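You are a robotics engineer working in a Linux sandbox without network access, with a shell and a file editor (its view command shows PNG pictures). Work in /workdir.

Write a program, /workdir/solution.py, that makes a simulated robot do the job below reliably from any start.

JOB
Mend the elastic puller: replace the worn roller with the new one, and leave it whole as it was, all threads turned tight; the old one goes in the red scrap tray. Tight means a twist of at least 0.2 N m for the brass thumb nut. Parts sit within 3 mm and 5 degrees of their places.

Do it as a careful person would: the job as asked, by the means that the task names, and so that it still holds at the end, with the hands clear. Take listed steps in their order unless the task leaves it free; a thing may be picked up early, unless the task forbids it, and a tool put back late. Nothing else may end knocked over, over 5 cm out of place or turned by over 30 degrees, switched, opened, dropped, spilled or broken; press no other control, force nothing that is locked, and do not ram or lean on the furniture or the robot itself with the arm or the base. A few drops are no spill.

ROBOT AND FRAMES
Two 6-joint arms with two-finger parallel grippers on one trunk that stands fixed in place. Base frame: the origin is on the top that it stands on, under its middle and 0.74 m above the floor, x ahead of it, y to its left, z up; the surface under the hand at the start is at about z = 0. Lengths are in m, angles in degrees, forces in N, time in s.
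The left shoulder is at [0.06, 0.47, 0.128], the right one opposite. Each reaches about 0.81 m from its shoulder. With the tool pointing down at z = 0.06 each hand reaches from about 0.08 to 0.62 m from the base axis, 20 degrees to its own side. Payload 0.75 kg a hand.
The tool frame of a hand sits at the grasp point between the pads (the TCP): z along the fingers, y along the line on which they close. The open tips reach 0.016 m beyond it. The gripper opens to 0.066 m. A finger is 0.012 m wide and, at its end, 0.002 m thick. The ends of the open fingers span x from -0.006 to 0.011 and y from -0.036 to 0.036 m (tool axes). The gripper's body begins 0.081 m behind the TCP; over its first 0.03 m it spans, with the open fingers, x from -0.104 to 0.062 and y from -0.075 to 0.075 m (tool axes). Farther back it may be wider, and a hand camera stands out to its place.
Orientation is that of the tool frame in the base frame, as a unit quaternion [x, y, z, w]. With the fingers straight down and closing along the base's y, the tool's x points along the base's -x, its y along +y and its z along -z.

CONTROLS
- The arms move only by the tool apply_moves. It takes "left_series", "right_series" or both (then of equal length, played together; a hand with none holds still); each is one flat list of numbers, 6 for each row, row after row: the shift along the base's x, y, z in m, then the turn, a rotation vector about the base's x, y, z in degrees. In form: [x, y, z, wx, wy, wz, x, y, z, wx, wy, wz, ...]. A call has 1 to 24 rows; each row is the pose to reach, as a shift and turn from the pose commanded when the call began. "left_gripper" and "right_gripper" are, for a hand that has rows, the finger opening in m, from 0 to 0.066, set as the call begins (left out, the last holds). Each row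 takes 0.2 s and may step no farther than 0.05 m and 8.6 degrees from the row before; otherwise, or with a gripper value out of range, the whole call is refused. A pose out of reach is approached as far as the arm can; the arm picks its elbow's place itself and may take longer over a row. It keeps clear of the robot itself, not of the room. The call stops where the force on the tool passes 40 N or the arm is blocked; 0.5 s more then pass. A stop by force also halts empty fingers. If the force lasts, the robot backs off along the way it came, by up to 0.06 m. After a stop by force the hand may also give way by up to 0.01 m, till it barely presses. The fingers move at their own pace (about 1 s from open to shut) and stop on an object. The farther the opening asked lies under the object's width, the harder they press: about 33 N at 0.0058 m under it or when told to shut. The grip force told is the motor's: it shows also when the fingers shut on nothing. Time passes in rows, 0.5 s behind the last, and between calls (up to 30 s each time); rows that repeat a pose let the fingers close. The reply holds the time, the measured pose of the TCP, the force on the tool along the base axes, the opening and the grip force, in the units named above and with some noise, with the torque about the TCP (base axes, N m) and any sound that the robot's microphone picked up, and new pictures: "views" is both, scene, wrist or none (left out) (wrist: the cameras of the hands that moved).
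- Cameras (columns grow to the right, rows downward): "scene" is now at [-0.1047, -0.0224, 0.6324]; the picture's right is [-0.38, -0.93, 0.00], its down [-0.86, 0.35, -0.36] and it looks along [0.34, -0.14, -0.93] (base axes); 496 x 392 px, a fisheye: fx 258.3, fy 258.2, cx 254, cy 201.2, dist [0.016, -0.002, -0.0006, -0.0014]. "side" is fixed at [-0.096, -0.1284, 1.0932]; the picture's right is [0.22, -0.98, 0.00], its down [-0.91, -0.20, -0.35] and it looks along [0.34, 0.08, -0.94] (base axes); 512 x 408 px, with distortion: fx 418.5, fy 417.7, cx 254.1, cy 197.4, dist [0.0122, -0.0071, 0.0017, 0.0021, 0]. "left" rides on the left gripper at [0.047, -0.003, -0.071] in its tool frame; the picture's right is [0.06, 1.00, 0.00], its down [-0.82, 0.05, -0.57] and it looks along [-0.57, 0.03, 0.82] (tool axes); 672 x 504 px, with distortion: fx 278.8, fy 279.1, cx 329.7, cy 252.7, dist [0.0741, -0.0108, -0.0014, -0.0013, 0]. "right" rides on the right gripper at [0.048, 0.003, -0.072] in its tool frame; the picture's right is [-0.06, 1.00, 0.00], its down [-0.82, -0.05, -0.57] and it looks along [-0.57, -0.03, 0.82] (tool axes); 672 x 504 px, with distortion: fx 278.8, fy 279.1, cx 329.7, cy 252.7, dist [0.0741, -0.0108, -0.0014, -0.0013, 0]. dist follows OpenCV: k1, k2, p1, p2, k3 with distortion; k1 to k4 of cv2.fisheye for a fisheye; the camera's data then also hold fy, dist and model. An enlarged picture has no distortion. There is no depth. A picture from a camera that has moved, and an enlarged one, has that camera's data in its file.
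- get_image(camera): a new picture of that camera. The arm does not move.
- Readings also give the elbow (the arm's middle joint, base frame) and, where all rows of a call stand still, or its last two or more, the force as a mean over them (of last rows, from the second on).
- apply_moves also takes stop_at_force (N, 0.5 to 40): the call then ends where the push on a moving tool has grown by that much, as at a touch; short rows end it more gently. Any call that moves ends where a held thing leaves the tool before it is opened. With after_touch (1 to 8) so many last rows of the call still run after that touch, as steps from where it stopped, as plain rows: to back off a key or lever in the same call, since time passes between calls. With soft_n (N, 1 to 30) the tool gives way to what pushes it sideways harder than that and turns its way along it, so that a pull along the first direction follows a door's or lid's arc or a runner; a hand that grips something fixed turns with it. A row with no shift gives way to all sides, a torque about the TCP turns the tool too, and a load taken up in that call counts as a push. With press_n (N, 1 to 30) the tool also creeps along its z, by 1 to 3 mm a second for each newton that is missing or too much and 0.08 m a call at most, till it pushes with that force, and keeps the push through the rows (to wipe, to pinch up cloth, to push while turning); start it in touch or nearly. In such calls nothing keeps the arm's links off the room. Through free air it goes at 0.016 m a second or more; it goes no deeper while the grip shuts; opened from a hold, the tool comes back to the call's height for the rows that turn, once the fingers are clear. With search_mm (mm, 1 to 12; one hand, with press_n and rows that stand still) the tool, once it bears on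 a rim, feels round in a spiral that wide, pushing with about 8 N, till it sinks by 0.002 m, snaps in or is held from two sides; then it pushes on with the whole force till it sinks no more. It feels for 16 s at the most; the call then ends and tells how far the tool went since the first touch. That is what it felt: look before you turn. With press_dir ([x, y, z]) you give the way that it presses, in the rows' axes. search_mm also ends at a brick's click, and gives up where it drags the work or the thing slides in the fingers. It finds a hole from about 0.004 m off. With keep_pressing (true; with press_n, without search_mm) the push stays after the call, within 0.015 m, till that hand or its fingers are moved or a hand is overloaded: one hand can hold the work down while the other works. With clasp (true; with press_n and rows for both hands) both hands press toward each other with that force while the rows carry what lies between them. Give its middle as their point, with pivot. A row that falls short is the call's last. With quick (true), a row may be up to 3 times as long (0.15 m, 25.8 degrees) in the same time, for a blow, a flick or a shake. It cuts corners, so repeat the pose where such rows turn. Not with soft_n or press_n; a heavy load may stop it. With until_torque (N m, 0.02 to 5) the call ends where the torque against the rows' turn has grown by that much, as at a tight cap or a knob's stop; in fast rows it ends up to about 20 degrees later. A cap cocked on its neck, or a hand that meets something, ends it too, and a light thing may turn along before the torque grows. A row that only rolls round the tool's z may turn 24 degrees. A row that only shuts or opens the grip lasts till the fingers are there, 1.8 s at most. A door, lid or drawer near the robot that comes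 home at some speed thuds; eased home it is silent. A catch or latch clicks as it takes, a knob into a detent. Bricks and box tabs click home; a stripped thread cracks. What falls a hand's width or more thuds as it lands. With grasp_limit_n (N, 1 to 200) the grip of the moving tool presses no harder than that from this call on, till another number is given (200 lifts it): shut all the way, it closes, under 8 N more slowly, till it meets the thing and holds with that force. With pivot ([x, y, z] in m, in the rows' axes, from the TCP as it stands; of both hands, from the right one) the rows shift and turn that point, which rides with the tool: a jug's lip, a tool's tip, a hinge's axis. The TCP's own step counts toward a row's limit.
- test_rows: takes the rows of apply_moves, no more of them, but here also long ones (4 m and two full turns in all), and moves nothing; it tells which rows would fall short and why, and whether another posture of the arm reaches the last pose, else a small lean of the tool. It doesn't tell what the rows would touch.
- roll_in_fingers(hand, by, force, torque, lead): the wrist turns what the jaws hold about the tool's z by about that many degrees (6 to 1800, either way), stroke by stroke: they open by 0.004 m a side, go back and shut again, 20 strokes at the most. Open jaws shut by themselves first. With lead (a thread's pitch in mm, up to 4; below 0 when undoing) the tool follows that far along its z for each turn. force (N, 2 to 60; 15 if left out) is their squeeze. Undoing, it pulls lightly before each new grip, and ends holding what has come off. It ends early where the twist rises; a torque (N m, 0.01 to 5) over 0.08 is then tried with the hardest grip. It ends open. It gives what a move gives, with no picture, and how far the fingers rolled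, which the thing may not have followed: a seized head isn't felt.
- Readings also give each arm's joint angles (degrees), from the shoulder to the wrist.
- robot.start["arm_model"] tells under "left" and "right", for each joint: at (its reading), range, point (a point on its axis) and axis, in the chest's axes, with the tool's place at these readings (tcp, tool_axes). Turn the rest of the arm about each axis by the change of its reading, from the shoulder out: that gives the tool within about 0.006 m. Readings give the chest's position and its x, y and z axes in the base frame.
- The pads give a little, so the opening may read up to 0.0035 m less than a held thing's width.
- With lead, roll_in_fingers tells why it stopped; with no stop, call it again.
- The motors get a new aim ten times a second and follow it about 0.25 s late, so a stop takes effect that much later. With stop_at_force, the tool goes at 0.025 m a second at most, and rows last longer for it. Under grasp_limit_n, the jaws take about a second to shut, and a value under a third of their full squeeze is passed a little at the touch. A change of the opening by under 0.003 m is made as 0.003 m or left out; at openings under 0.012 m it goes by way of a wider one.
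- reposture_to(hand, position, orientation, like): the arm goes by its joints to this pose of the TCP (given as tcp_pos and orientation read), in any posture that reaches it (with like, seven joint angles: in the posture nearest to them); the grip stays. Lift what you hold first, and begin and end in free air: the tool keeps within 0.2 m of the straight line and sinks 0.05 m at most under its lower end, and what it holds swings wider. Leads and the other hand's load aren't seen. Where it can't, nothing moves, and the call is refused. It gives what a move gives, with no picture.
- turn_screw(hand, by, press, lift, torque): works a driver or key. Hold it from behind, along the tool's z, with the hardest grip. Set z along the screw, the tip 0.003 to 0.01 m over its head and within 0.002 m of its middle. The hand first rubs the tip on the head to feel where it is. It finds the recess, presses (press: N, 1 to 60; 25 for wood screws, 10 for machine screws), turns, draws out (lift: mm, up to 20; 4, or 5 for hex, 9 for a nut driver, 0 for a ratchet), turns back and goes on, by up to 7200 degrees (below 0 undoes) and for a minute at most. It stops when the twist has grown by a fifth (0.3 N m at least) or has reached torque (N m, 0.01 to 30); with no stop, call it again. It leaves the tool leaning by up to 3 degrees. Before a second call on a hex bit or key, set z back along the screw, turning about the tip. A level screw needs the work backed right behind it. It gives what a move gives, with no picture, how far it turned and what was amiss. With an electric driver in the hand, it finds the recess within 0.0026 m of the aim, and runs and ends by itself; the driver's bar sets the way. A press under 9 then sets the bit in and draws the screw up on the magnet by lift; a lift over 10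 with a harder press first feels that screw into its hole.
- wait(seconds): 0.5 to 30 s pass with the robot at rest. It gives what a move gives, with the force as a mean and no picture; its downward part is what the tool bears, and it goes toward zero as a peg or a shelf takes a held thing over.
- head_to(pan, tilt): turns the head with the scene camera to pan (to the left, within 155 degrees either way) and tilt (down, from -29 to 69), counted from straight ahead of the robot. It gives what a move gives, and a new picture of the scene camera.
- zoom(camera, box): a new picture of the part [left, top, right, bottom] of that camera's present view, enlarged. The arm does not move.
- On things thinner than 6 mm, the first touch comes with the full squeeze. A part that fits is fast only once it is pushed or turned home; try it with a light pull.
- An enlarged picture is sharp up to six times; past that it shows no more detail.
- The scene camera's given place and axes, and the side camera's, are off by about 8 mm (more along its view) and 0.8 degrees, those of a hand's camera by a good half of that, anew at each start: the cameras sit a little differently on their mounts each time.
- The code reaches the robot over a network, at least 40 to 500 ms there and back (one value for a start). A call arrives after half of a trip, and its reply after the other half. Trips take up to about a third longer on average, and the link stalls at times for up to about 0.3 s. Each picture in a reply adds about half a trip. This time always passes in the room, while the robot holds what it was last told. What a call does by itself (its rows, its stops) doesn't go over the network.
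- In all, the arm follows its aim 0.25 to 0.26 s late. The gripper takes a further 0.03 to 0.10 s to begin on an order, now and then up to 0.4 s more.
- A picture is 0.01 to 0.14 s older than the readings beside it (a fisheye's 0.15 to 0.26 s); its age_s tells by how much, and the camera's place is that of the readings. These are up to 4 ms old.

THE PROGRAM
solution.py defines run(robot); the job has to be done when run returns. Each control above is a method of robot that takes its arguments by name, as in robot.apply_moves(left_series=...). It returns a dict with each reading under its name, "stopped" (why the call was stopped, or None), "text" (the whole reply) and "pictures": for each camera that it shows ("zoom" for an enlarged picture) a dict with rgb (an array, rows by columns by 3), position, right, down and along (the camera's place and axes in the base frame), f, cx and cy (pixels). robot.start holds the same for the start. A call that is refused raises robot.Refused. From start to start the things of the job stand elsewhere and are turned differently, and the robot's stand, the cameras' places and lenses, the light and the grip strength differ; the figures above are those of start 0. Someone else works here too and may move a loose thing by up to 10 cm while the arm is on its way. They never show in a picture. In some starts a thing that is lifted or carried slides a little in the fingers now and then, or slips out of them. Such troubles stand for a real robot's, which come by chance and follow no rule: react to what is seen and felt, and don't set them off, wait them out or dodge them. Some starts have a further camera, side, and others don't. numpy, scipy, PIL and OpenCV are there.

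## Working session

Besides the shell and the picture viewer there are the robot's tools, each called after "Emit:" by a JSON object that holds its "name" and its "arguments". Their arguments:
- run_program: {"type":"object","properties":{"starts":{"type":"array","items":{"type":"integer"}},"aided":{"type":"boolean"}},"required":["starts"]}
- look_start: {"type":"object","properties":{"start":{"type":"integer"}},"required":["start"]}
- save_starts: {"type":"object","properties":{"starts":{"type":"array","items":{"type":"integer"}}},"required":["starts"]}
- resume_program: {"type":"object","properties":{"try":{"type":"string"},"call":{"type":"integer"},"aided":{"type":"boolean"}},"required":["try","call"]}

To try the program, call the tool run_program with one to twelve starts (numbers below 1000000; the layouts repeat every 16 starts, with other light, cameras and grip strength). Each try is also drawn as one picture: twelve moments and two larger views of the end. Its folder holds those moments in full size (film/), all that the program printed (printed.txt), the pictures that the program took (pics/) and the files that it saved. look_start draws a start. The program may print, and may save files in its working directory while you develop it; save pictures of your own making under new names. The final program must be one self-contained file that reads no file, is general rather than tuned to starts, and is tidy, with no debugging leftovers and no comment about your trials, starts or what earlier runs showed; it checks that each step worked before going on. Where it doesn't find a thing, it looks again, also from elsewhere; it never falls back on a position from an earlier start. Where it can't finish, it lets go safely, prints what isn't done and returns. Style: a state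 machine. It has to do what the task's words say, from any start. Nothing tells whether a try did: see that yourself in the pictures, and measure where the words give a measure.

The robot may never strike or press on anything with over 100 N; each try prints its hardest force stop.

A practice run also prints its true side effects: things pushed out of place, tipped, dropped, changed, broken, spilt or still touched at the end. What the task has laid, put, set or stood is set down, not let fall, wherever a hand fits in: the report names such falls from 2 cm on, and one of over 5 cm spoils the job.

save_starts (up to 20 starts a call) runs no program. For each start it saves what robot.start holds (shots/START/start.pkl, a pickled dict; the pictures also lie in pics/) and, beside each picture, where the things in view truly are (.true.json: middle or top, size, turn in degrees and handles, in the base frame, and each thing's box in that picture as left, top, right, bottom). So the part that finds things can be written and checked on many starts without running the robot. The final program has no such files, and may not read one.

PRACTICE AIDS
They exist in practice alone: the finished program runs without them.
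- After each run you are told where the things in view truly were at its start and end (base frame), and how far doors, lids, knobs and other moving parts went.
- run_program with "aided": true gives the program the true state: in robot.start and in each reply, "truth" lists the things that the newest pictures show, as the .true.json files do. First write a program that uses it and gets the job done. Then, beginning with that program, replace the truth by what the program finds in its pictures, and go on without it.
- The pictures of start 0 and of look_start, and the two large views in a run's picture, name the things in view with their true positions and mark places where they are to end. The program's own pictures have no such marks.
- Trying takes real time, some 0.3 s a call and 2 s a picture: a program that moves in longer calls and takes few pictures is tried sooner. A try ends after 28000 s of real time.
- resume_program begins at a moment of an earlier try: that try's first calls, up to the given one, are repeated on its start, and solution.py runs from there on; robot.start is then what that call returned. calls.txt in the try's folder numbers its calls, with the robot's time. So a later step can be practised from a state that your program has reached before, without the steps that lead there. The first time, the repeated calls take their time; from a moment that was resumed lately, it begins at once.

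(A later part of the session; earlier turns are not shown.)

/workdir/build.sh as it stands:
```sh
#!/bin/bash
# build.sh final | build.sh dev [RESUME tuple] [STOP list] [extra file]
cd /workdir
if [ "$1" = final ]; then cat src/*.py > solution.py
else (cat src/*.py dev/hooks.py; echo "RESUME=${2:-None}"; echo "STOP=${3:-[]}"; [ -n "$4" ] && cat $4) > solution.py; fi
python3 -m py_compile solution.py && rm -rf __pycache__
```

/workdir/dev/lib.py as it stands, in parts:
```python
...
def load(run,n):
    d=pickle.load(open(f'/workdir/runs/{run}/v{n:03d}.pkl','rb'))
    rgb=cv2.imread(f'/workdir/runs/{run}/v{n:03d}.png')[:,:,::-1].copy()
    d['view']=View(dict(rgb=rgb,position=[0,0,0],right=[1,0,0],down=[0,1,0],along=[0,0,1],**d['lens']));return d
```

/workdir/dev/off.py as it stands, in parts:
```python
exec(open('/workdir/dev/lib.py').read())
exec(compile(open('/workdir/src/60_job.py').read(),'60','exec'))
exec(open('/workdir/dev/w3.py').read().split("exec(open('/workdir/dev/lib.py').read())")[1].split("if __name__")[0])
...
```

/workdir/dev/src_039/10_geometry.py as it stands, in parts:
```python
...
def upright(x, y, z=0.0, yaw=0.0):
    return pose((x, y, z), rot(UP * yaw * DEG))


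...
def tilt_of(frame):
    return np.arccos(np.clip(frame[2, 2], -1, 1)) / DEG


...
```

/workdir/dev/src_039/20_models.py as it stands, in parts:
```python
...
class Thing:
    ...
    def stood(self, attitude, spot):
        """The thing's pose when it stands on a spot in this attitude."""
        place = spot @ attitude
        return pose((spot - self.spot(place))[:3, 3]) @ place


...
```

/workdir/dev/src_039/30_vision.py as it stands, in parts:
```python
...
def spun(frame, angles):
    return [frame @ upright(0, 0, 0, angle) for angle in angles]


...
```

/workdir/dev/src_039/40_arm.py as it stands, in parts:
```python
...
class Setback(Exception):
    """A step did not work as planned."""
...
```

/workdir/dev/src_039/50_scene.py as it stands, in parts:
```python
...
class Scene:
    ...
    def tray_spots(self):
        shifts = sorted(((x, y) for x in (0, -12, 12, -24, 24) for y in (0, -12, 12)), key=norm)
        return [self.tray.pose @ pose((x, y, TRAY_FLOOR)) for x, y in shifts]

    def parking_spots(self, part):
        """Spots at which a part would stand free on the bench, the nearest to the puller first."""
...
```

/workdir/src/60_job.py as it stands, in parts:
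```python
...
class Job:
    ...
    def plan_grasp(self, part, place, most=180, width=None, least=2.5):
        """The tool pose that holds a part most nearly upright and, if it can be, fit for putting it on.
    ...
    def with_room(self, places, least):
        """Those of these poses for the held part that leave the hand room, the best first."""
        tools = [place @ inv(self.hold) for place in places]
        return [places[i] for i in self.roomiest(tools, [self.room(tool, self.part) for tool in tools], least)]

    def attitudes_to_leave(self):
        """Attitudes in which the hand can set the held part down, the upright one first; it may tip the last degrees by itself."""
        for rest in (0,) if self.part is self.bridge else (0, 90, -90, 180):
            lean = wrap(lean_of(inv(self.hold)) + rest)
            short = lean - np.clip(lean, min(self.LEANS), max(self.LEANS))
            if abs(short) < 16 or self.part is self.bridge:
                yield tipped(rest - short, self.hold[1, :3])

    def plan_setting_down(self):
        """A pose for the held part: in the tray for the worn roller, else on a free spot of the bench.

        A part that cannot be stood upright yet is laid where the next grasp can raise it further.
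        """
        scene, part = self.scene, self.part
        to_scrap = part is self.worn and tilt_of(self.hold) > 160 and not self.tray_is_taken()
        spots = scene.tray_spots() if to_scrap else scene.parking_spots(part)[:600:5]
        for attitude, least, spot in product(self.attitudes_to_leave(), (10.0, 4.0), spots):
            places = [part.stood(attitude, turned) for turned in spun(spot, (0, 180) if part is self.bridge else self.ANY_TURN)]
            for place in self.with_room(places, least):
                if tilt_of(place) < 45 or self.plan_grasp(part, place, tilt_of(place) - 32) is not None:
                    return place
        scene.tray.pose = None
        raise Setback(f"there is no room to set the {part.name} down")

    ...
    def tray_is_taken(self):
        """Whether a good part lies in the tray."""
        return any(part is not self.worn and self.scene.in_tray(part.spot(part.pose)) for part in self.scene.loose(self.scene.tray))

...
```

Emit:
{"name": "run_program", "arguments": {"starts": [114,115,116,117,118,119,120,121,122,123,124,125], "aided": false}}

```text
start 114: the program ran to its end; ended at 1691 s after 930 calls; force stops 0; side effects: none; picture: runs/039_start114/film.png
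truly, at the start (base frame, m): new roller middle [0.414, -0.105, 0.013], turned -99.0 degrees; side flange middle [0.345, -0.16, 0.098], turned -90.0 degrees; bearing bridge middle [0.345, -0.16, 0.111], turned -90.0 degrees; brass thumb nut middle [0.345, -0.106, 0.125], turned -90.0 degrees; brass thumb nut middle [0.345, -0.214, 0.125], turned -90.0 degrees; hand wheel middle [0.345, -0.16, 0.128], turned -90.0 degrees; worn roller middle [0.345, -0.16, 0.079], turned -90.0 degrees; red scrap tray top [0.21, -0.151, 0.004], turned 149.0 degrees; cartridge heater middle [0.358, 0.375, 0.03], turned -90.0 degrees; cartridge heater middle [0.322, 0.375, 0.03], turned -90.0 degrees; cartridge heater middle [0.286, 0.375, 0.03], turned -90.0 degrees; elastic puller leaflet middle [0.599, -0.325, 0.133], turned -94.0 degrees; cup die leaflet middle [0.604, 0.235, 0.133], turned -90.0 degrees; scrap tray middle [0.21, -0.151, 0.015], turned 149.0 degrees; blue-tipped underwire middle [0.304, 0.833, 0.062], turned -50.0 degrees
truly, at the end (base frame, m): new roller middle [0.345, -0.16, 0.079], turned -90.0 degrees; side flange middle [0.345, -0.16, 0.098], turned -75.0 degrees; bearing bridge middle [0.345, -0.16, 0.111], turned -90.0 degrees; brass thumb nut middle [0.345, -0.106, 0.125], turned 143.0 degrees; brass thumb nut middle [0.345, -0.214, 0.125], turned 53.0 degrees; hand wheel middle [0.345, -0.16, 0.128], turned -90.0 degrees; worn roller middle [0.21, -0.149, 0.017], turned -60.0 degrees; red scrap tray top [0.21, -0.151, 0.004], turned 149.0 degrees; cartridge heater middle [0.358, 0.375, 0.03], turned -90.0 degrees; cartridge heater middle [0.322, 0.375, 0.03], turned -90.0 degrees; cartridge heater middle [0.286, 0.375, 0.03], turned -90.0 degrees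; scrap tray middle [0.21, -0.151, 0.015], turned 149.0 degrees; cup die leaflet middle [0.604, 0.235, 0.133], turned -90.0 degrees; elastic puller leaflet middle [0.599, -0.325, 0.133], turned -94.0 degrees; blue-tipped underwire middle [0.304, 0.833, 0.062], turned -50.0 degrees
put_on: a move was stopped: stopped in row 5 (right hand): the held thing left the tool; the commanded pose is now the measured one
pick_up: a move was stopped: stopped in row 6 (right hand): the held thing left the tool; the commanded pose is now the measured one
put_on: a move was stopped: stopped in row 5 (right hand): the held thing left the tool; the commanded pose is now the measured one
The puller is mended.

start 115: the program ran to its end; ended at 1490 s after 853 calls; force stops 0; side effects: none; picture: runs/039_start115/film.png
truly, at the start (base frame, m): new roller middle [0.25, -0.121, 0.013], turned -29.0 degrees; side flange middle [0.345, -0.11, 0.098], turned -90.0 degrees; bearing bridge middle [0.345, -0.11, 0.111], turned -90.0 degrees; brass thumb nut middle [0.345, -0.056, 0.125], turned -90.0 degrees; brass thumb nut middle [0.345, -0.164, 0.125], turned -90.0 degrees; hand wheel middle [0.345, -0.11, 0.128], turned -90.0 degrees; worn roller middle [0.345, -0.11, 0.079], turned -90.0 degrees; red scrap tray top [0.378, -0.305, 0.004], turned 67.0 degrees; cartridge heater middle [0.286, 0.425, 0.03], turned -90.0 degrees; cartridge heater middle [0.322, 0.425, 0.03], turned -90.0 degrees; cartridge heater middle [0.358, 0.425, 0.03], turned -90.0 degrees; scrap tray middle [0.378, -0.305, 0.015], turned 67.0 degrees; elastic puller leaflet middle [0.605, -0.264, 0.133], turned -90.0 degrees; cup die leaflet middle [0.604, 0.285, 0.133], turned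 -90.0 degrees; ceramic spacer middle [0.28, 0.16, 0.014], turned -90.0 degrees; ceramic spacer middle [0.335, 0.16, 0.014], turned -90.0 degrees
truly, at the end (base frame, m): new roller middle [0.345, -0.11, 0.079], turned -180.0 degrees; side flange middle [0.345, -0.11, 0.098], turned -78.0 degrees; bearing bridge middle [0.345, -0.11, 0.111], turned -90.0 degrees; brass thumb nut middle [0.345, -0.056, 0.125], turned 126.0 degrees; brass thumb nut middle [0.345, -0.164, 0.125], turned 95.0 degrees; hand wheel middle [0.345, -0.11, 0.128], turned -165.0 degrees; worn roller middle [0.379, -0.304, 0.017], turned -98.0 degrees; red scrap tray top [0.378, -0.305, 0.004], turned 67.0 degrees; cartridge heater middle [0.286, 0.425, 0.03], turned -90.0 degrees; cartridge heater middle [0.322, 0.425, 0.03], turned -90.0 degrees; cartridge heater middle [0.358, 0.425, 0.03], turned -90.0 degrees; scrap tray middle [0.378, -0.305, 0.015], turned 67.0 degrees; elastic puller leaflet middle [0.605, -0.264, 0.133], turned -90.0 degrees; cup die leaflet middle [0.604, 0.285, 0.133], turned -90.0 degrees; ceramic spacer middle [0.28, 0.16, 0.014], turned -90.0 degrees; ceramic spacer middle [0.335, 0.16, 0.014], turned -90.0 degrees
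pick_up: the right thumb nut is not where it was
put_on: the right thumb nut has slid in the fingers
The puller is mended.

start 116: the program ran to its end; ended at 1555 s after 907 calls; force stops 0; side effects: none; picture: runs/039_start116/film.png
truly, at the start (base frame, m): new roller middle [0.21, -0.113, 0.013], turned 128.0 degrees; side flange middle [0.345, -0.11, 0.098], turned -90.0 degrees; bearing bridge middle [0.345, -0.11, 0.111], turned -90.0 degrees; brass thumb nut middle [0.345, -0.056, 0.125], turned -90.0 degrees; brass thumb nut middle [0.345, -0.164, 0.125], turned -90.0 degrees; hand wheel middle [0.345, -0.11, 0.128], turned -90.0 degrees; worn roller middle [0.345, -0.11, 0.079], turned -90.0 degrees; red scrap tray top [0.421, -0.199, 0.004], turned -91.0 degrees; cartridge heater middle [0.286, 0.425, 0.03], turned -90.0 degrees; cartridge heater middle [0.322, 0.425, 0.03], turned -90.0 degrees; cartridge heater middle [0.358, 0.425, 0.03], turned -90.0 degrees; scrap tray middle [0.421, -0.199, 0.015], turned -91.0 degrees; elastic puller leaflet middle [0.589, -0.249, 0.133], turned -92.0 degrees; cup die leaflet middle [0.604, 0.285, 0.133], turned -90.0 degrees; ceramic spacer middle [0.28, 0.16, 0.014], turned -90.0 degrees; ceramic spacer middle [0.335, 0.16, 0.014], turned -90.0 degrees
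truly, at the end (base frame, m): new roller middle [0.345, -0.11, 0.079], turned 90.0 degrees; side flange middle [0.345, -0.11, 0.098], turned -105.0 degrees; bearing bridge middle [0.345, -0.11, 0.111], turned -90.0 degrees; brass thumb nut middle [0.345, -0.056, 0.125], turned 15.0 degrees; brass thumb nut middle [0.345, -0.164, 0.125], turned 101.0 degrees; hand wheel middle [0.345, -0.11, 0.128], turned -45.0 degrees; worn roller middle [0.421, -0.197, 0.017], turned -122.0 degrees; red scrap tray top [0.421, -0.199, 0.004], turned -91.0 degrees; cartridge heater middle [0.286, 0.425, 0.03], turned -90.0 degrees; cartridge heater middle [0.322, 0.425, 0.03], turned -90.0 degrees; cartridge heater middle [0.358, 0.425, 0.03], turned -90.0 degrees; scrap tray middle [0.421, -0.199, 0.015], turned -91.0 degrees; elastic puller leaflet middle [0.589, -0.249, 0.133], turned -92.0 degrees; cup die leaflet middle [0.604, 0.285, 0.133], turned -90.0 degrees; ceramic spacer middle [0.28, 0.16, 0.014], turned -90.0 degrees; ceramic spacer middle [0.335, 0.16, 0.014], turned -90.0 degrees
The puller is mended.

start 117: the program ran to its end; ended at 1567 s after 874 calls; force stops 0; side effects: none; picture: runs/039_start117/film.png
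truly, at the start (base frame, m): new roller middle [0.211, 0.037, 0.013], turned -50.0 degrees; side flange middle [0.295, -0.11, 0.098], turned -90.0 degrees; bearing bridge middle [0.295, -0.11, 0.111], turned -90.0 degrees; brass thumb nut middle [0.295, -0.056, 0.125], turned -90.0 degrees; brass thumb nut middle [0.295, -0.164, 0.125], turned -90.0 degrees; hand wheel middle [0.295, -0.11, 0.128], turned -90.0 degrees; worn roller middle [0.295, -0.11, 0.079], turned -90.0 degrees; red scrap tray top [0.115, -0.154, 0.004], turned 18.0 degrees; cartridge heater middle [0.308, 0.425, 0.03], turned -90.0 degrees; cartridge heater middle [0.272, 0.425, 0.03], turned -90.0 degrees; cartridge heater middle [0.236, 0.425, 0.03], turned -90.0 degrees; elastic puller leaflet middle [0.491, -0.214, 0.133], turned -86.0 degrees; cup die leaflet middle [0.554, 0.285, 0.133], turned -90.0 degrees; scrap tray middle [0.115, -0.154, 0.015], turned 18.0 degrees; ceramic spacer middle [0.285, 0.16, 0.014], turned -90.0 degrees; ceramic spacer middle [0.23, 0.16, 0.014], turned -90.0 degrees
truly, at the end (base frame, m): new roller middle [0.295, -0.11, 0.079], turned -91.0 degrees; side flange middle [0.295, -0.11, 0.098], turned -72.0 degrees; bearing bridge middle [0.295, -0.11, 0.111], turned -90.0 degrees; brass thumb nut middle [0.295, -0.056, 0.125], turned 177.0 degrees; brass thumb nut middle [0.295, -0.164, 0.125], turned 135.0 degrees; hand wheel middle [0.295, -0.11, 0.128], turned -91.0 degrees; worn roller middle [0.114, -0.154, 0.017], turned -12.0 degrees; red scrap tray top [0.115, -0.154, 0.004], turned 18.0 degrees; cartridge heater middle [0.308, 0.425, 0.03], turned -90.0 degrees; cartridge heater middle [0.272, 0.425, 0.03], turned -90.0 degrees; cartridge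 heater middle [0.236, 0.425, 0.03], turned -90.0 degrees; elastic puller leaflet middle [0.491, -0.214, 0.133], turned -86.0 degrees; scrap tray middle [0.115, -0.154, 0.015], turned 18.0 degrees; cup die leaflet middle [0.554, 0.285, 0.133], turned -90.0 degrees; ceramic spacer middle [0.285, 0.16, 0.014], turned -90.0 degrees; ceramic spacer middle [0.23, 0.16, 0.014], turned -90.0 degrees
pick_up: the left thumb nut is not where it was
The puller is mended.

start 118: the program ran to its end; ended at 1578 s after 834 calls; force stops 0; side effects: none; picture: runs/039_start118/film.png
truly, at the start (base frame, m): new roller middle [0.191, -0.069, 0.013], turned 155.0 degrees; side flange middle [0.295, -0.11, 0.098], turned -90.0 degrees; bearing bridge middle [0.295, -0.11, 0.111], turned -90.0 degrees; brass thumb nut middle [0.295, -0.056, 0.125], turned -90.0 degrees; brass thumb nut middle [0.295, -0.164, 0.125], turned -90.0 degrees; hand wheel middle [0.295, -0.11, 0.128], turned -90.0 degrees; worn roller middle [0.295, -0.11, 0.079], turned -90.0 degrees; red scrap tray top [0.191, -0.21, 0.004], turned -89.0 degrees; cartridge heater middle [0.308, 0.425, 0.03], turned -90.0 degrees; cartridge heater middle [0.272, 0.425, 0.03], turned -90.0 degrees; cartridge heater middle [0.236, 0.425, 0.03], turned -90.0 degrees; elastic puller leaflet middle [0.524, -0.253, 0.133], turned -79.0 degrees; scrap tray middle [0.191, -0.21, 0.015], turned -89.0 degrees; cup die leaflet middle [0.554, 0.285, 0.133], turned -90.0 degrees; ceramic spacer middle [0.285, 0.16, 0.014], turned -90.0 degrees; ceramic spacer middle [0.23, 0.16, 0.014], turned -90.0 degrees
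truly, at the end (base frame, m): new roller middle [0.295, -0.11, 0.079], turned 0.0 degrees; side flange middle [0.295, -0.11, 0.098], turned -155.0 degrees; bearing bridge middle [0.295, -0.11, 0.111], turned -90.0 degrees; brass thumb nut middle [0.295, -0.056, 0.125], turned 65.0 degrees; brass thumb nut middle [0.295, -0.164, 0.125], turned 136.0 degrees; hand wheel middle [0.295, -0.11, 0.128], turned -90.0 degrees; worn roller middle [0.193, -0.209, 0.017], turned -103.0 degrees; red scrap tray top [0.192, -0.21, 0.004], turned -89.0 degrees; cartridge heater middle [0.308, 0.425, 0.03], turned -90.0 degrees; cartridge heater middle [0.272, 0.425, 0.03], turned -90.0 degrees; cartridge heater middle [0.236, 0.425, 0.03], turned -90.0 degrees; scrap tray middle [0.192, -0.21, 0.015], turned -89.0 degrees; elastic puller leaflet middle [0.524, -0.253, 0.133], turned -79.0 degrees; cup die leaflet middle [0.554, 0.285, 0.133], turned -90.0 degrees; ceramic spacer middle [0.285, 0.16, 0.014], turned -90.0 degrees; ceramic spacer middle [0.23, 0.16, 0.014], turned -90.0 degrees
pick_up: the left thumb nut is not where it was
The puller is mended.

start 119: the program ran to its end; ended at 1472 s after 853 calls; force stops 0; side effects: none; picture: runs/039_start119/film.png
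truly, at the start (base frame, m): new roller middle [0.145, -0.023, 0.013], turned -50.0 degrees; side flange middle [0.295, -0.11, 0.098], turned -90.0 degrees; bearing bridge middle [0.295, -0.11, 0.111], turned -90.0 degrees; brass thumb nut middle [0.295, -0.056, 0.125], turned -90.0 degrees; brass thumb nut middle [0.295, -0.164, 0.125], turned -90.0 degrees; hand wheel middle [0.295, -0.11, 0.128], turned -90.0 degrees; worn roller middle [0.295, -0.11, 0.079], turned -90.0 degrees; red scrap tray top [0.141, -0.189, 0.004], turned -103.0 degrees; elastic puller leaflet middle [0.526, -0.296, 0.133], turned -92.0 degrees; cartridge heater middle [0.308, 0.425, 0.03], turned -90.0 degrees; cartridge heater middle [0.272, 0.425, 0.03], turned -90.0 degrees; cartridge heater middle [0.236, 0.425, 0.03], turned -90.0 degrees; cup die leaflet middle [0.554, 0.285, 0.133], turned -90.0 degrees; scrap tray middle [0.141, -0.189, 0.015], turned -103.0 degrees; ceramic spacer middle [0.285, 0.16, 0.014], turned -90.0 degrees
truly, at the end (base frame, m): new roller middle [0.295, -0.11, 0.079], turned -90.0 degrees; side flange middle [0.295, -0.11, 0.098], turned -89.0 degrees; bearing bridge middle [0.295, -0.11, 0.111], turned -90.0 degrees; brass thumb nut middle [0.295, -0.056, 0.125], turned 133.0 degrees; brass thumb nut middle [0.295, -0.164, 0.125], turned 20.0 degrees; hand wheel middle [0.295, -0.11, 0.128], turned -153.0 degrees; worn roller middle [0.142, -0.189, 0.017], turned -72.0 degrees; red scrap tray top [0.141, -0.189, 0.004], turned -103.0 degrees; cartridge heater middle [0.308, 0.425, 0.03], turned -90.0 degrees; cartridge heater middle [0.272, 0.425, 0.03], turned -90.0 degrees; cartridge heater middle [0.236, 0.425, 0.03], turned -90.0 degrees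; cup die leaflet middle [0.554, 0.285, 0.133], turned -90.0 degrees; elastic puller leaflet middle [0.526, -0.296, 0.133], turned -92.0 degrees; scrap tray middle [0.141, -0.189, 0.015], turned -103.0 degrees; ceramic spacer middle [0.285, 0.16, 0.014], turned -90.0 degrees
pick_up: the hand wheel is not where it was
The puller is mended.

start 120: the program ran to its end; ended at 1721 s after 847 calls; force stops 0; side effects: none; picture: runs/039_start120/film.png
truly, at the start (base frame, m): new roller middle [0.17, -0.001, 0.013], turned -72.0 degrees; side flange middle [0.345, -0.11, 0.098], turned -90.0 degrees; bearing bridge middle [0.345, -0.11, 0.111], turned -90.0 degrees; brass thumb nut middle [0.345, -0.056, 0.125], turned -90.0 degrees; brass thumb nut middle [0.345, -0.164, 0.125], turned -90.0 degrees; hand wheel middle [0.345, -0.11, 0.128], turned -90.0 degrees; worn roller middle [0.345, -0.11, 0.079], turned -90.0 degrees; red scrap tray top [0.196, -0.232, 0.004], turned -169.0 degrees; cartridge heater middle [0.286, 0.425, 0.03], turned -90.0 degrees; cartridge heater middle [0.322, 0.425, 0.03], turned -90.0 degrees; cartridge heater middle [0.358, 0.425, 0.03], turned -90.0 degrees; scrap tray middle [0.196, -0.232, 0.015], turned -169.0 degrees; elastic puller leaflet middle [0.538, -0.189, 0.133], turned -78.0 degrees; cup die leaflet middle [0.604, 0.285, 0.133], turned -90.0 degrees; ceramic spacer middle [0.28, 0.16, 0.014], turned -90.0 degrees; ceramic spacer middle [0.335, 0.16, 0.014], turned -90.0 degrees
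truly, at the end (base frame, m): new roller middle [0.345, -0.11, 0.079], turned -90.0 degrees; side flange middle [0.345, -0.11, 0.098], turned -89.0 degrees; bearing bridge middle [0.345, -0.11, 0.111], turned -90.0 degrees; brass thumb nut middle [0.345, -0.056, 0.125], turned 124.0 degrees; brass thumb nut middle [0.345, -0.164, 0.125], turned 141.0 degrees; hand wheel middle [0.345, -0.11, 0.128], turned -91.0 degrees; worn roller middle [0.196, -0.232, 0.017], turned -18.0 degrees; red scrap tray top [0.196, -0.232, 0.004], turned -169.0 degrees; cartridge heater middle [0.286, 0.425, 0.03], turned -90.0 degrees; cartridge heater middle [0.322, 0.425, 0.03], turned -90.0 degrees; cartridge heater middle [0.358, 0.425, 0.03], turned -90.0 degrees; scrap tray middle [0.196, -0.232, 0.015], turned -169.0 degrees; elastic puller leaflet middle [0.538, -0.189, 0.133], turned -78.0 degrees; cup die leaflet middle [0.604, 0.285, 0.133], turned -90.0 degrees; ceramic spacer middle [0.28, 0.16, 0.014], turned -90.0 degrees; ceramic spacer middle [0.335, 0.16, 0.014], turned -90.0 degrees
screw_on: the thread of the left thumb nut did not catch
The puller is mended.

start 121: the program ran to its end; ended at 1770 s after 890 calls; force stops 0; side effects: none; picture: runs/039_start121/film.png
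truly, at the start (base frame, m): new roller middle [0.271, 0.027, 0.013], turned 76.0 degrees; side flange middle [0.345, -0.11, 0.098], turned -90.0 degrees; bearing bridge middle [0.345, -0.11, 0.111], turned -90.0 degrees; brass thumb nut middle [0.345, -0.056, 0.125], turned -90.0 degrees; brass thumb nut middle [0.345, -0.164, 0.125], turned -90.0 degrees; hand wheel middle [0.345, -0.11, 0.128], turned -90.0 degrees; worn roller middle [0.345, -0.11, 0.079], turned -90.0 degrees; red scrap tray top [0.195, -0.135, 0.004], turned -162.0 degrees; cartridge heater middle [0.358, 0.425, 0.03], turned -90.0 degrees; cartridge heater middle [0.322, 0.425, 0.03], turned -90.0 degrees; cartridge heater middle [0.286, 0.425, 0.03], turned -90.0 degrees; scrap tray middle [0.195, -0.135, 0.015], turned -162.0 degrees; cup die leaflet middle [0.604, 0.285, 0.133], turned -90.0 degrees; elastic puller leaflet middle [0.547, -0.304, 0.133], turned -86.0 degrees; steel thumb nut middle [0.28, 0.1, 0.012], turned -90.0 degrees; ceramic spacer middle [0.335, 0.16, 0.014], turned -90.0 degrees
truly, at the end (base frame, m): new roller middle [0.345, -0.11, 0.079], turned 178.0 degrees; side flange middle [0.345, -0.11, 0.098], turned -90.0 degrees; bearing bridge middle [0.345, -0.11, 0.111], turned -90.0 degrees; brass thumb nut middle [0.345, -0.056, 0.125], turned 124.0 degrees; brass thumb nut middle [0.345, -0.164, 0.125], turned 95.0 degrees; hand wheel middle [0.345, -0.11, 0.128], turned -90.0 degrees; worn roller middle [0.194, -0.134, 0.017], turned -12.0 degrees; red scrap tray top [0.195, -0.135, 0.004], turned -162.0 degrees; cartridge heater middle [0.358, 0.425, 0.03], turned -90.0 degrees; cartridge heater middle [0.322, 0.425, 0.03], turned -90.0 degrees; cartridge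 heater middle [0.286, 0.425, 0.03], turned -90.0 degrees; cup die leaflet middle [0.604, 0.285, 0.133], turned -90.0 degrees; elastic puller leaflet middle [0.547, -0.304, 0.133], turned -86.0 degrees; scrap tray middle [0.195, -0.135, 0.015], turned -162.0 degrees; ceramic spacer middle [0.335, 0.16, 0.014], turned -90.0 degrees; ceramic spacer middle [0.28, 0.16, 0.014], turned -90.0 degrees
set_down: a move was stopped: stopped in row 7 (right hand): the held thing left the tool; the commanded pose is now the measured one
examine: the left thumb nut is not where it seemed to be
The puller is mended.

start 122: the program ran to its end; ended at 1538 s after 849 calls; force stops 0; side effects: none; picture: runs/039_start122/film.png
truly, at the start (base frame, m): new roller middle [0.302, 0.017, 0.013], turned 67.0 degrees; side flange middle [0.295, -0.11, 0.098], turned -90.0 degrees; bearing bridge middle [0.295, -0.11, 0.111], turned -90.0 degrees; brass thumb nut middle [0.295, -0.056, 0.125], turned -90.0 degrees; brass thumb nut middle [0.295, -0.164, 0.125], turned -90.0 degrees; hand wheel middle [0.295, -0.11, 0.128], turned -90.0 degrees; worn roller middle [0.295, -0.11, 0.079], turned -90.0 degrees; red scrap tray top [0.118, -0.124, 0.004], turned -97.0 degrees; elastic puller leaflet middle [0.48, -0.238, 0.133], turned -95.0 degrees; cartridge heater middle [0.308, 0.425, 0.03], turned -90.0 degrees; cartridge heater middle [0.272, 0.425, 0.03], turned -90.0 degrees; cartridge heater middle [0.236, 0.425, 0.03], turned -90.0 degrees; cup die leaflet middle [0.554, 0.285, 0.133], turned -90.0 degrees; scrap tray middle [0.118, -0.124, 0.015], turned -97.0 degrees; ceramic spacer middle [0.285, 0.16, 0.014], turned -90.0 degrees; ceramic spacer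 middle [0.23, 0.16, 0.014], turned -90.0 degrees
truly, at the end (base frame, m): new roller middle [0.295, -0.11, 0.079], turned 0.0 degrees; side flange middle [0.295, -0.11, 0.098], turned -45.0 degrees; bearing bridge middle [0.295, -0.111, 0.111], turned -90.0 degrees; brass thumb nut middle [0.295, -0.056, 0.125], turned 130.0 degrees; brass thumb nut middle [0.295, -0.164, 0.125], turned 142.0 degrees; hand wheel middle [0.295, -0.11, 0.128], turned -90.0 degrees; worn roller middle [0.118, -0.124, 0.017], turned -67.0 degrees; red scrap tray top [0.118, -0.124, 0.004], turned -97.0 degrees; cartridge heater middle [0.308, 0.425, 0.03], turned -90.0 degrees; cartridge heater middle [0.272, 0.425, 0.03], turned -90.0 degrees; cartridge heater middle [0.236, 0.425, 0.03], turned -90.0 degrees; cup die leaflet middle [0.554, 0.285, 0.133], turned -90.0 degrees; elastic puller leaflet middle [0.48, -0.238, 0.133], turned -95.0 degrees; scrap tray middle [0.118, -0.124, 0.015], turned -97.0 degrees; ceramic spacer middle [0.285, 0.16, 0.014], turned -90.0 degrees; ceramic spacer middle [0.23, 0.16, 0.014], turned -90.0 degrees
pick_up: a move was stopped: stopped in row 6 (right hand): the held thing left the tool; the commanded pose is now the measured one
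The puller is mended.

start 123: the program ran to its end; ended at 2927 s after 1562 calls; force stops 0; side effects: none; picture: runs/039_start123/film.png
truly, at the start (base frame, m): new roller middle [0.183, -0.017, 0.013], turned -24.0 degrees; side flange middle [0.245, -0.16, 0.098], turned -90.0 degrees; bearing bridge middle [0.245, -0.16, 0.111], turned -90.0 degrees; brass thumb nut middle [0.245, -0.106, 0.125], turned -90.0 degrees; brass thumb nut middle [0.245, -0.214, 0.125], turned -90.0 degrees; hand wheel middle [0.245, -0.16, 0.128], turned -90.0 degrees; red scrap tray top [0.079, -0.199, 0.004], turned -93.0 degrees; elastic puller leaflet middle [0.434, -0.33, 0.133], turned -92.0 degrees; cartridge heater middle [0.258, 0.375, 0.03], turned -90.0 degrees; cartridge heater middle [0.222, 0.375, 0.03], turned -90.0 degrees; cup die leaflet middle [0.504, 0.235, 0.133], turned -90.0 degrees; cartridge heater middle [0.186, 0.375, 0.03], turned -90.0 degrees; blue-tipped underwire middle [0.419, 0.86, 0.066], turned -90.0 degrees; blue-tipped underwire middle [0.463, 0.86, 0.066], turned -90.0 degrees; wire tray middle [0.45, 0.86, 0.075], turned -90.0 degrees
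truly, at the end (base frame, m): new roller middle [0.245, -0.16, 0.079], turned 89.0 degrees; side flange middle [0.065, -0.082, 0.006], turned -178.0 degrees; bearing bridge middle [0.233, -0.357, 0.005], turned 180.0 degrees; brass thumb nut middle [0.246, -0.298, 0.009], turned -126.0 degrees; brass thumb nut middle [0.136, -0.094, 0.009], turned -38.0 degrees; hand wheel middle [0.185, -0.298, 0.009], turned -180.0 degrees; worn roller middle [0.08, -0.197, 0.017], turned -61.0 degrees; red scrap tray top [0.079, -0.199, 0.004], turned -93.0 degrees; elastic puller leaflet middle [0.434, -0.33, 0.133], turned -92.0 degrees; cartridge heater middle [0.258, 0.375, 0.03], turned -90.0 degrees; cartridge heater middle [0.222, 0.375, 0.03], turned -90.0 degrees; cup die leaflet middle [0.504, 0.235, 0.133], turned -90.0 degrees; cartridge heater middle [0.186, 0.375, 0.03], turned -90.0 degrees; scrap tray middle [0.079, -0.199, 0.015], turned -93.0 degrees; blue-tipped underwire middle [0.419, 0.86, 0.066], turned -90.0 degrees; blue-tipped underwire middle [0.463, 0.86, 0.066], turned -90.0 degrees
pick_up: the flange is not where it was
Not done: the flange is not fast in its place; the bridge is not fast in its place; the right thumb nut is not fast in its place; the left thumb nut is not fast in its place; the hand wheel is not fast in its place.

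start 124: the program ran to its end; ended at 1485 s after 853 calls; force stops 0; side effects: none; picture: runs/039_start124/film.png
truly, at the start (base frame, m): new roller middle [0.197, -0.062, 0.013], turned 23.0 degrees; side flange middle [0.345, -0.16, 0.098], turned -90.0 degrees; bearing bridge middle [0.345, -0.16, 0.111], turned -90.0 degrees; brass thumb nut middle [0.345, -0.106, 0.125], turned -90.0 degrees; brass thumb nut middle [0.345, -0.214, 0.125], turned -90.0 degrees; hand wheel middle [0.345, -0.16, 0.128], turned -90.0 degrees; worn roller middle [0.345, -0.16, 0.079], turned -90.0 degrees; red scrap tray top [0.218, -0.206, 0.004], turned -20.0 degrees; cartridge heater middle [0.358, 0.375, 0.03], turned -90.0 degrees; cartridge heater middle [0.322, 0.375, 0.03], turned -90.0 degrees; cartridge heater middle [0.286, 0.375, 0.03], turned -90.0 degrees; scrap tray middle [0.218, -0.206, 0.015], turned -20.0 degrees; elastic puller leaflet middle [0.538, -0.262, 0.133], turned -99.0 degrees; cup die leaflet middle [0.604, 0.235, 0.133], turned -90.0 degrees
truly, at the end (base frame, m): new roller middle [0.345, -0.16, 0.079], turned 0.0 degrees; side flange middle [0.345, -0.16, 0.098], turned -89.0 degrees; bearing bridge middle [0.345, -0.16, 0.111], turned -90.0 degrees; brass thumb nut middle [0.345, -0.106, 0.125], turned 51.0 degrees; brass thumb nut middle [0.345, -0.214, 0.125], turned 144.0 degrees; hand wheel middle [0.345, -0.16, 0.128], turned -166.0 degrees; worn roller middle [0.22, -0.204, 0.017], turned -50.0 degrees; red scrap tray top [0.218, -0.206, 0.004], turned -20.0 degrees; cartridge heater middle [0.358, 0.375, 0.03], turned -90.0 degrees; cartridge heater middle [0.322, 0.375, 0.03], turned -90.0 degrees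; cartridge heater middle [0.286, 0.375, 0.03], turned -90.0 degrees; scrap tray middle [0.218, -0.206, 0.015], turned -20.0 degrees; elastic puller leaflet middle [0.538, -0.262, 0.133], turned -99.0 degrees; cup die leaflet middle [0.604, 0.235, 0.133], turned -90.0 degrees; blue-tipped underwire middle [0.303, 0.833, 0.062], turned -50.0 degrees
The puller is mended.

start 125: the program ran to its end; ended at 1764 s after 859 calls; force stops 0; side effects: none; picture: runs/039_start125/film.png
truly, at the start (base frame, m): new roller middle [0.2, -0.032, 0.013], turned -114.0 degrees; side flange middle [0.295, -0.11, 0.098], turned -90.0 degrees; bearing bridge middle [0.295, -0.11, 0.111], turned -90.0 degrees; brass thumb nut middle [0.295, -0.056, 0.125], turned -90.0 degrees; brass thumb nut middle [0.295, -0.164, 0.125], turned -90.0 degrees; hand wheel middle [0.295, -0.11, 0.128], turned -90.0 degrees; worn roller middle [0.295, -0.11, 0.079], turned -90.0 degrees; red scrap tray top [0.116, -0.198, 0.004], turned -59.0 degrees; cartridge heater middle [0.308, 0.425, 0.03], turned -90.0 degrees; cartridge heater middle [0.272, 0.425, 0.03], turned -90.0 degrees; cartridge heater middle [0.236, 0.425, 0.03], turned -90.0 degrees; elastic puller leaflet middle [0.464, -0.231, 0.133], turned -91.0 degrees; scrap tray middle [0.116, -0.198, 0.015], turned -59.0 degrees; cup die leaflet middle [0.554, 0.285, 0.133], turned -90.0 degrees; ceramic spacer middle [0.285, 0.16, 0.014], turned -90.0 degrees; ceramic spacer middle [0.23, 0.16, 0.014], turned -90.0 degrees
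truly, at the end (base frame, m): new roller middle [0.295, -0.11, 0.079], turned -90.0 degrees; side flange middle [0.295, -0.11, 0.098], turned -90.0 degrees; bearing bridge middle [0.295, -0.11, 0.111], turned -90.0 degrees; brass thumb nut middle [0.295, -0.056, 0.125], turned -13.0 degrees; brass thumb nut middle [0.295, -0.164, 0.125], turned 19.0 degrees; hand wheel middle [0.295, -0.11, 0.128], turned -90.0 degrees; worn roller middle [0.116, -0.196, 0.017], turned -44.0 degrees; red scrap tray top [0.116, -0.198, 0.004], turned -59.0 degrees; elastic puller leaflet middle [0.464, -0.231, 0.133], turned -91.0 degrees; cartridge heater middle [0.308, 0.425, 0.03], turned -90.0 degrees; cartridge heater middle [0.272, 0.425, 0.03], turned -90.0 degrees; cartridge heater middle [0.236, 0.425, 0.03], turned -90.0 degrees; scrap tray middle [0.116, -0.198, 0.015], turned -59.0 degrees; cup die leaflet middle [0.554, 0.285, 0.133], turned -90.0 degrees; ceramic spacer middle [0.285, 0.16, 0.014], turned -90.0 degrees; ceramic spacer middle [0.23, 0.16, 0.014], turned -90.0 degrees
pick_up: the left thumb nut is not where it was
The puller is mended.
```

```bash
cd /workdir; ls runs/039_start123 | head; ls runs/039_start123/pics | wc -l; ls runs/039_start123/pics | sed -n '1,6p;150,160p'; sed -n 1,4p runs/039_start123/calls.txt | cut -c1-200; awk 'NR>=440 && NR<=560' runs/039_start123/calls.txt | cut -c1-110 | grep -v "apply_moves" | head -50
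```

```text
calls.txt
film
film.png
pics
printed.txt
solution.py
752
000_left.json
000_left.png
000_right.json
000_right.png
000_scene.json
000_scene.png
1175_right.png
1180_right.json
1180_right.png
1183_right.json
1183_right.png
1185_right.json
1185_right.png
1190_right.json
1190_right.png
1194_right.json
1194_right.png
1 1.4 s head_to
2 5.1 s reposture_to
3 7.6 s apply_moves
4 10.7 s apply_moves
440 898.9 s get_image
444 909.8 s get_image
446 912.5 s get_image
451 920.8 s get_image
455 930.1 s get_image
457 932.5 s get_image
464 943.6 s get_image
467 950.7 s get_image
469 953.4 s get_image
474 961.7 s get_image
479 971.9 s get_image
481 974.1 s get_image
488 985.4 s get_image
491 992.8 s get_image
493 995.5 s get_image
499 1005.3 s get_image
503 1014.7 s get_image
505 1017.0 s get_image
510 1025.0 s get_image
513 1032.4 s get_image
515 1035.0 s get_image
520 1043.3 s get_image
524 1052.7 s get_image
526 1055.0 s get_image
530 1061.5 s get_image
533 1068.8 s get_image
535 1071.5 s get_image
541 1081.3 s get_image
545 1090.6 s get_image
547 1092.9 s get_image
555 1105.4 s get_image
558 1112.6 s get_image
560 1115.3 s get_image
```

View /workdir/runs/039_start123/film.png

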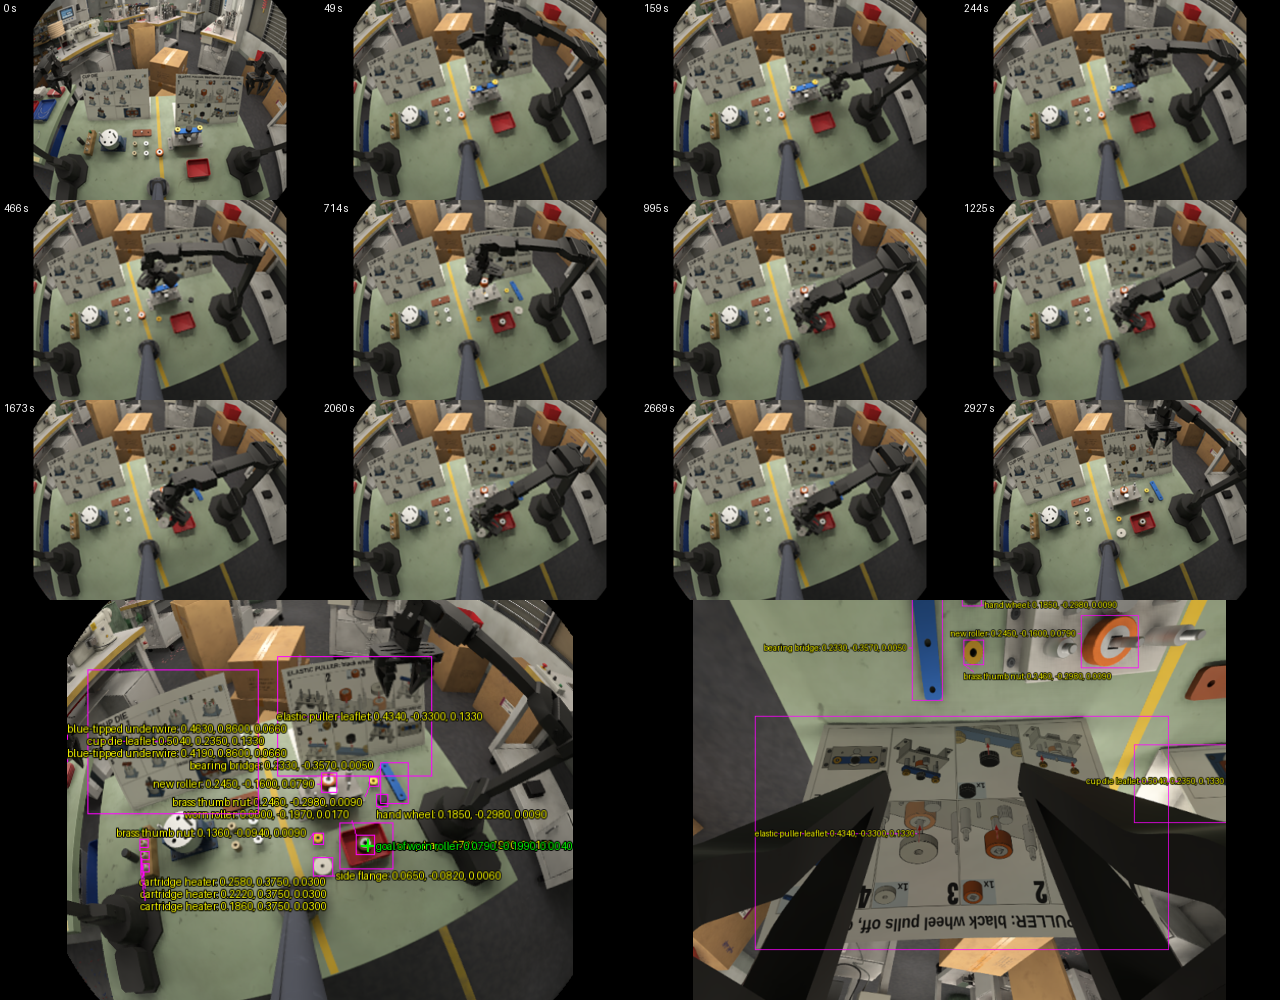

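```bash
cd /workdir && cat > /tmp/t.py <<'E'
import json,glob,numpy as np,cv2
fs=sorted(glob.glob('runs/039_start123/pics/*_right.json'),key=lambda f:int(f.split('/')[-1].split('_')[0]))
ims=[]
for f in fs:
    n=int(f.split('/')[-1].split('_')[0])
    if 345<=n<=500:
        d=json.load(open(f));p=np.array(d['position'])*1000;a=np.array(d['along'])
        print(n,p.round(),'off vertical %.0f'%np.degrees(np.arccos(-a[2])),'az %.0f'%np.degrees(np.arctan2(a[1],a[0])))
        if n>=425: ims.append(cv2.putText(cv2.resize(cv2.imread(f.replace('json','png')),(336,252),interpolation=cv2.INTER_AREA),str(n),(3,15),0,.5,(0,255,255),1))
ims=ims[:16];ims+=[ims[0]*0]*(-len(ims)%4)
cv2.imwrite('/tmp/m.png',np.vstack([np.hstack(ims[i:i+4]) for i in range(0,len(ims),4)]))
E
python3 /tmp/t.py
```

```text
350 [ 199. -178.  240.] off vertical 35 az 26
353 [  70. -337.  217.] off vertical 36 az 42
355 [  70. -336.  134.] off vertical 36 az 41
360 [  68. -338.  132.] off vertical 36 az 41
363 [ 196. -154.  244.] off vertical 34 az -4
381 [ 195. -154.  244.] off vertical 34 az -4
384 [  27. -214.  233.] off vertical 35 az 22
386 [  28. -212.  149.] off vertical 36 az 18
392 [  27. -209.  149.] off vertical 36 az 19
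396 [136. -29. 143.] off vertical 34 az 17
398 [137. -28. 121.] off vertical 35 az 17
403 [137. -30. 141.] off vertical 34 az 17
406 [ 272. -197.  252.] off vertical 38 az 128
410 [ 270. -195.  238.] off vertical 38 az 128
435 [ 270. -197.  242.] off vertical 37 az 127
440 [  72. -336.  133.] off vertical 36 az 41
446 [ 203. -186.  252.] off vertical 35 az 36
449 [ 275. -194.  258.] off vertical 37 az 131
454 [ 100. -182.  376.] off vertical 34 az -2
456 [172. -70. 374.] off vertical 34 az -3
458 [ 275. -122.  375.] off vertical 34 az -2
460 [ 368. -215.  372.] off vertical 35 az -3
463 [ 322. -374.  379.] off vertical 38 az 84
465 [ 196. -303.  372.] off vertical 37 az 86
467 [ 256. -134.  373.] off vertical 36 az 86
473 [ 168. -269.  171.] off vertical 35 az -161
477 [ -75. -258.  170.] off vertical 33 az -38
482 [  38. -338.  141.] off vertical 21 az 55
484 [  34. -342.  119.] off vertical 21 az 52
491 [  36. -337.  143.] off vertical 21 az 51
495 [ 63. -70. 231.] off vertical 18 az -72
497 [ 62. -72. 144.] off vertical 18 az -71
```

View /tmp/m.png

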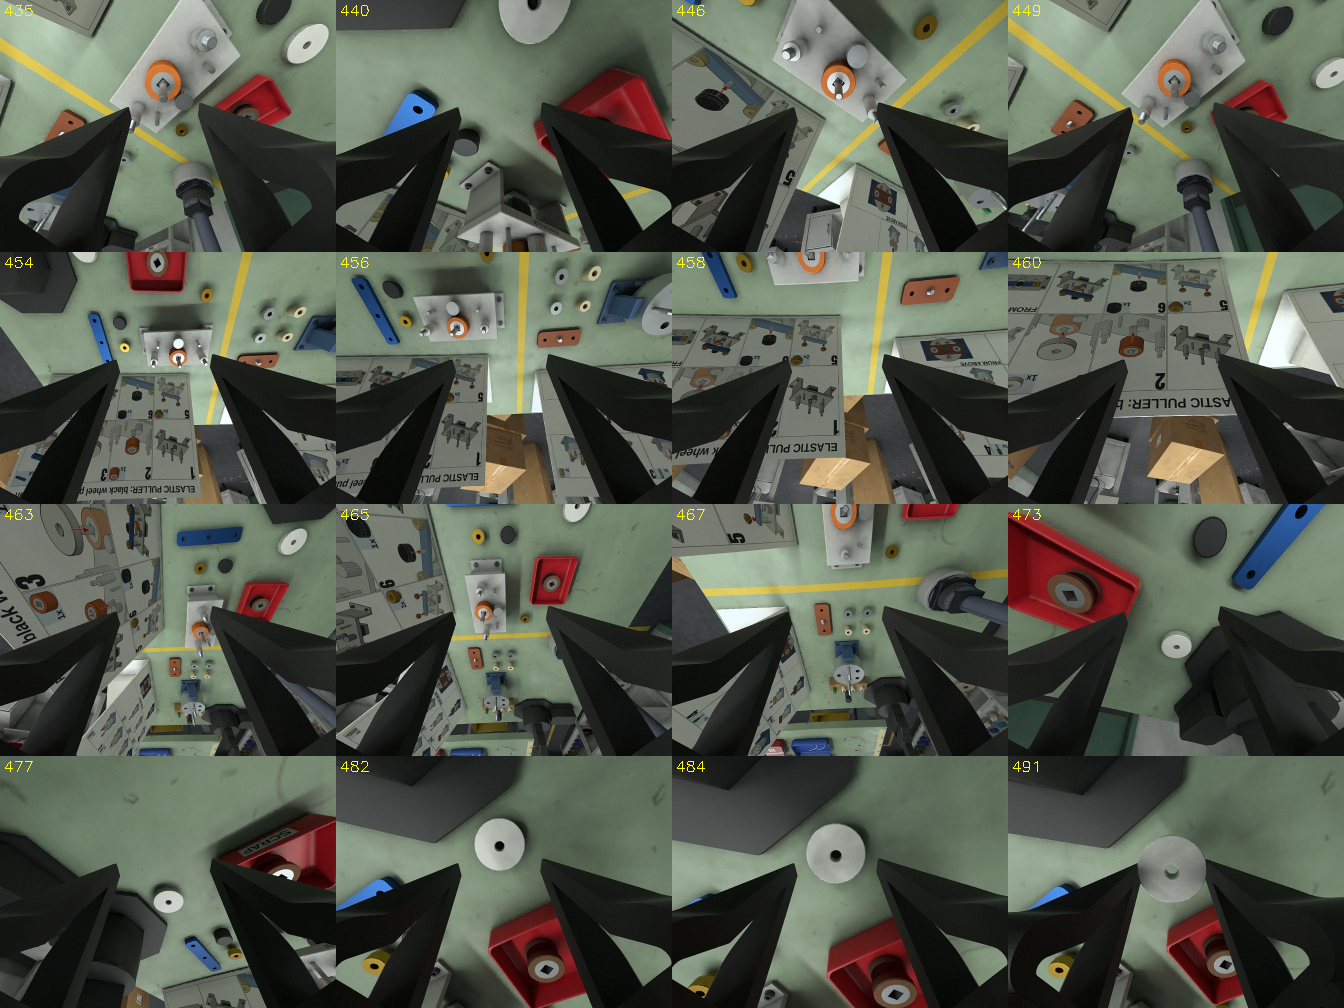

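```bash
cd /workdir && cat > /tmp/t.py <<'E'
import json,glob,numpy as np
fs=sorted(glob.glob('runs/039_start123/pics/*_right.json'),key=lambda f:int(f.split('/')[-1].split('_')[0]))
for f in fs:
    n=int(f.split('/')[-1].split('_')[0])
    if 500<=n<=560 or 1500<=n<=1540:
        d=json.load(open(f));p=np.array(d['position'])*1000;a=np.array(d['along'])
        print(n,p.round(),'off vertical %.0f'%np.degrees(np.arccos(-a[2])),end=' | ')
E
python3 /tmp/t.py
python3 - <<'E'
p='src/60_job.py';s=open(p).read()
old=s[s.index('        """A pose for the held part: in the tray for the worn roller'):s.index("        scene.tray.pose = None\n        raise Setback(f\"there is no room to set")]
new='''        """A pose for the held part: in the tray for the worn roller, else on a free spot where it can be gripped upright.

        A part that cannot be stood upright yet is laid so that the next grasp can raise it further.
        """
        scene, part = self.scene, self.part
        to_scrap = part is self.worn and tilt_of(self.hold) > 160 and not self.tray_is_taken()
        spots = scene.tray_spots() if to_scrap else scene.parking_spots(part)[:600:5]
        for attitude, least, spot in product(self.attitudes_to_leave(), (10.0, 4.0), spots):
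            places = [part.stood(attitude, turned) for turned in spun(spot, (0, 180) if part is self.bridge else self.ANY_TURN)]
            places = [place for place in self.with_room(places, least)
                      if tilt_of(place) < 45 or self.plan_grasp(part, place, tilt_of(place) - 32) is not None]
            if places and (to_scrap or self.plan_grasp(part, spot, 0) is not None):
                return places[0]
'''
s=s.replace(old,new)
open(p,'w').write(s)
E
./build.sh dev None "[]"
```

```text
502 [ 63. -68. 146.] off vertical 18 | 506 [ 66. -69. 144.] off vertical 18 | 508 [ 62. -63. 121.] off vertical 19 | 516 [ 65. -68. 146.] off vertical 18 | 519 [ 62. -71. 230.] off vertical 18 | 521 [ 64. -72. 146.] off vertical 18 | 526 [ 63. -68. 146.] off vertical 18 | 531 [ 60. -69. 144.] off vertical 18 | 533 [ 57. -64. 121.] off vertical 18 | 540 [ 59. -69. 144.] off vertical 19 | 543 [ 60. -71. 230.] off vertical 18 | 546 [ 62. -69. 145.] off vertical 18 | 552 [ 63. -68. 146.] off vertical 18 | 556 [ 61. -69. 143.] off vertical 18 | 558 [ 60. -65. 123.] off vertical 19 | 1502 [ 67. -67. 144.] off vertical 19 | 1504 [ 64. -61. 124.] off vertical 18 | 1508 [ 67. -67. 145.] off vertical 19 | 1511 [ 62. -72. 230.] off vertical 18 | 1513 [ 64. -71. 148.] off vertical 18 | 1518 [ 63. -70. 147.] off vertical 18 | 1522 [ 66. -72. 143.] off vertical 19 | 1524 [ 61. -65. 121.] off vertical 19 | 1529 [ 63. -70. 144.] off vertical 18 | 1532 [ 61. -71. 230.] off vertical 18 | 1534 [ 63. -70. 147.] off vertical 18 | 
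```

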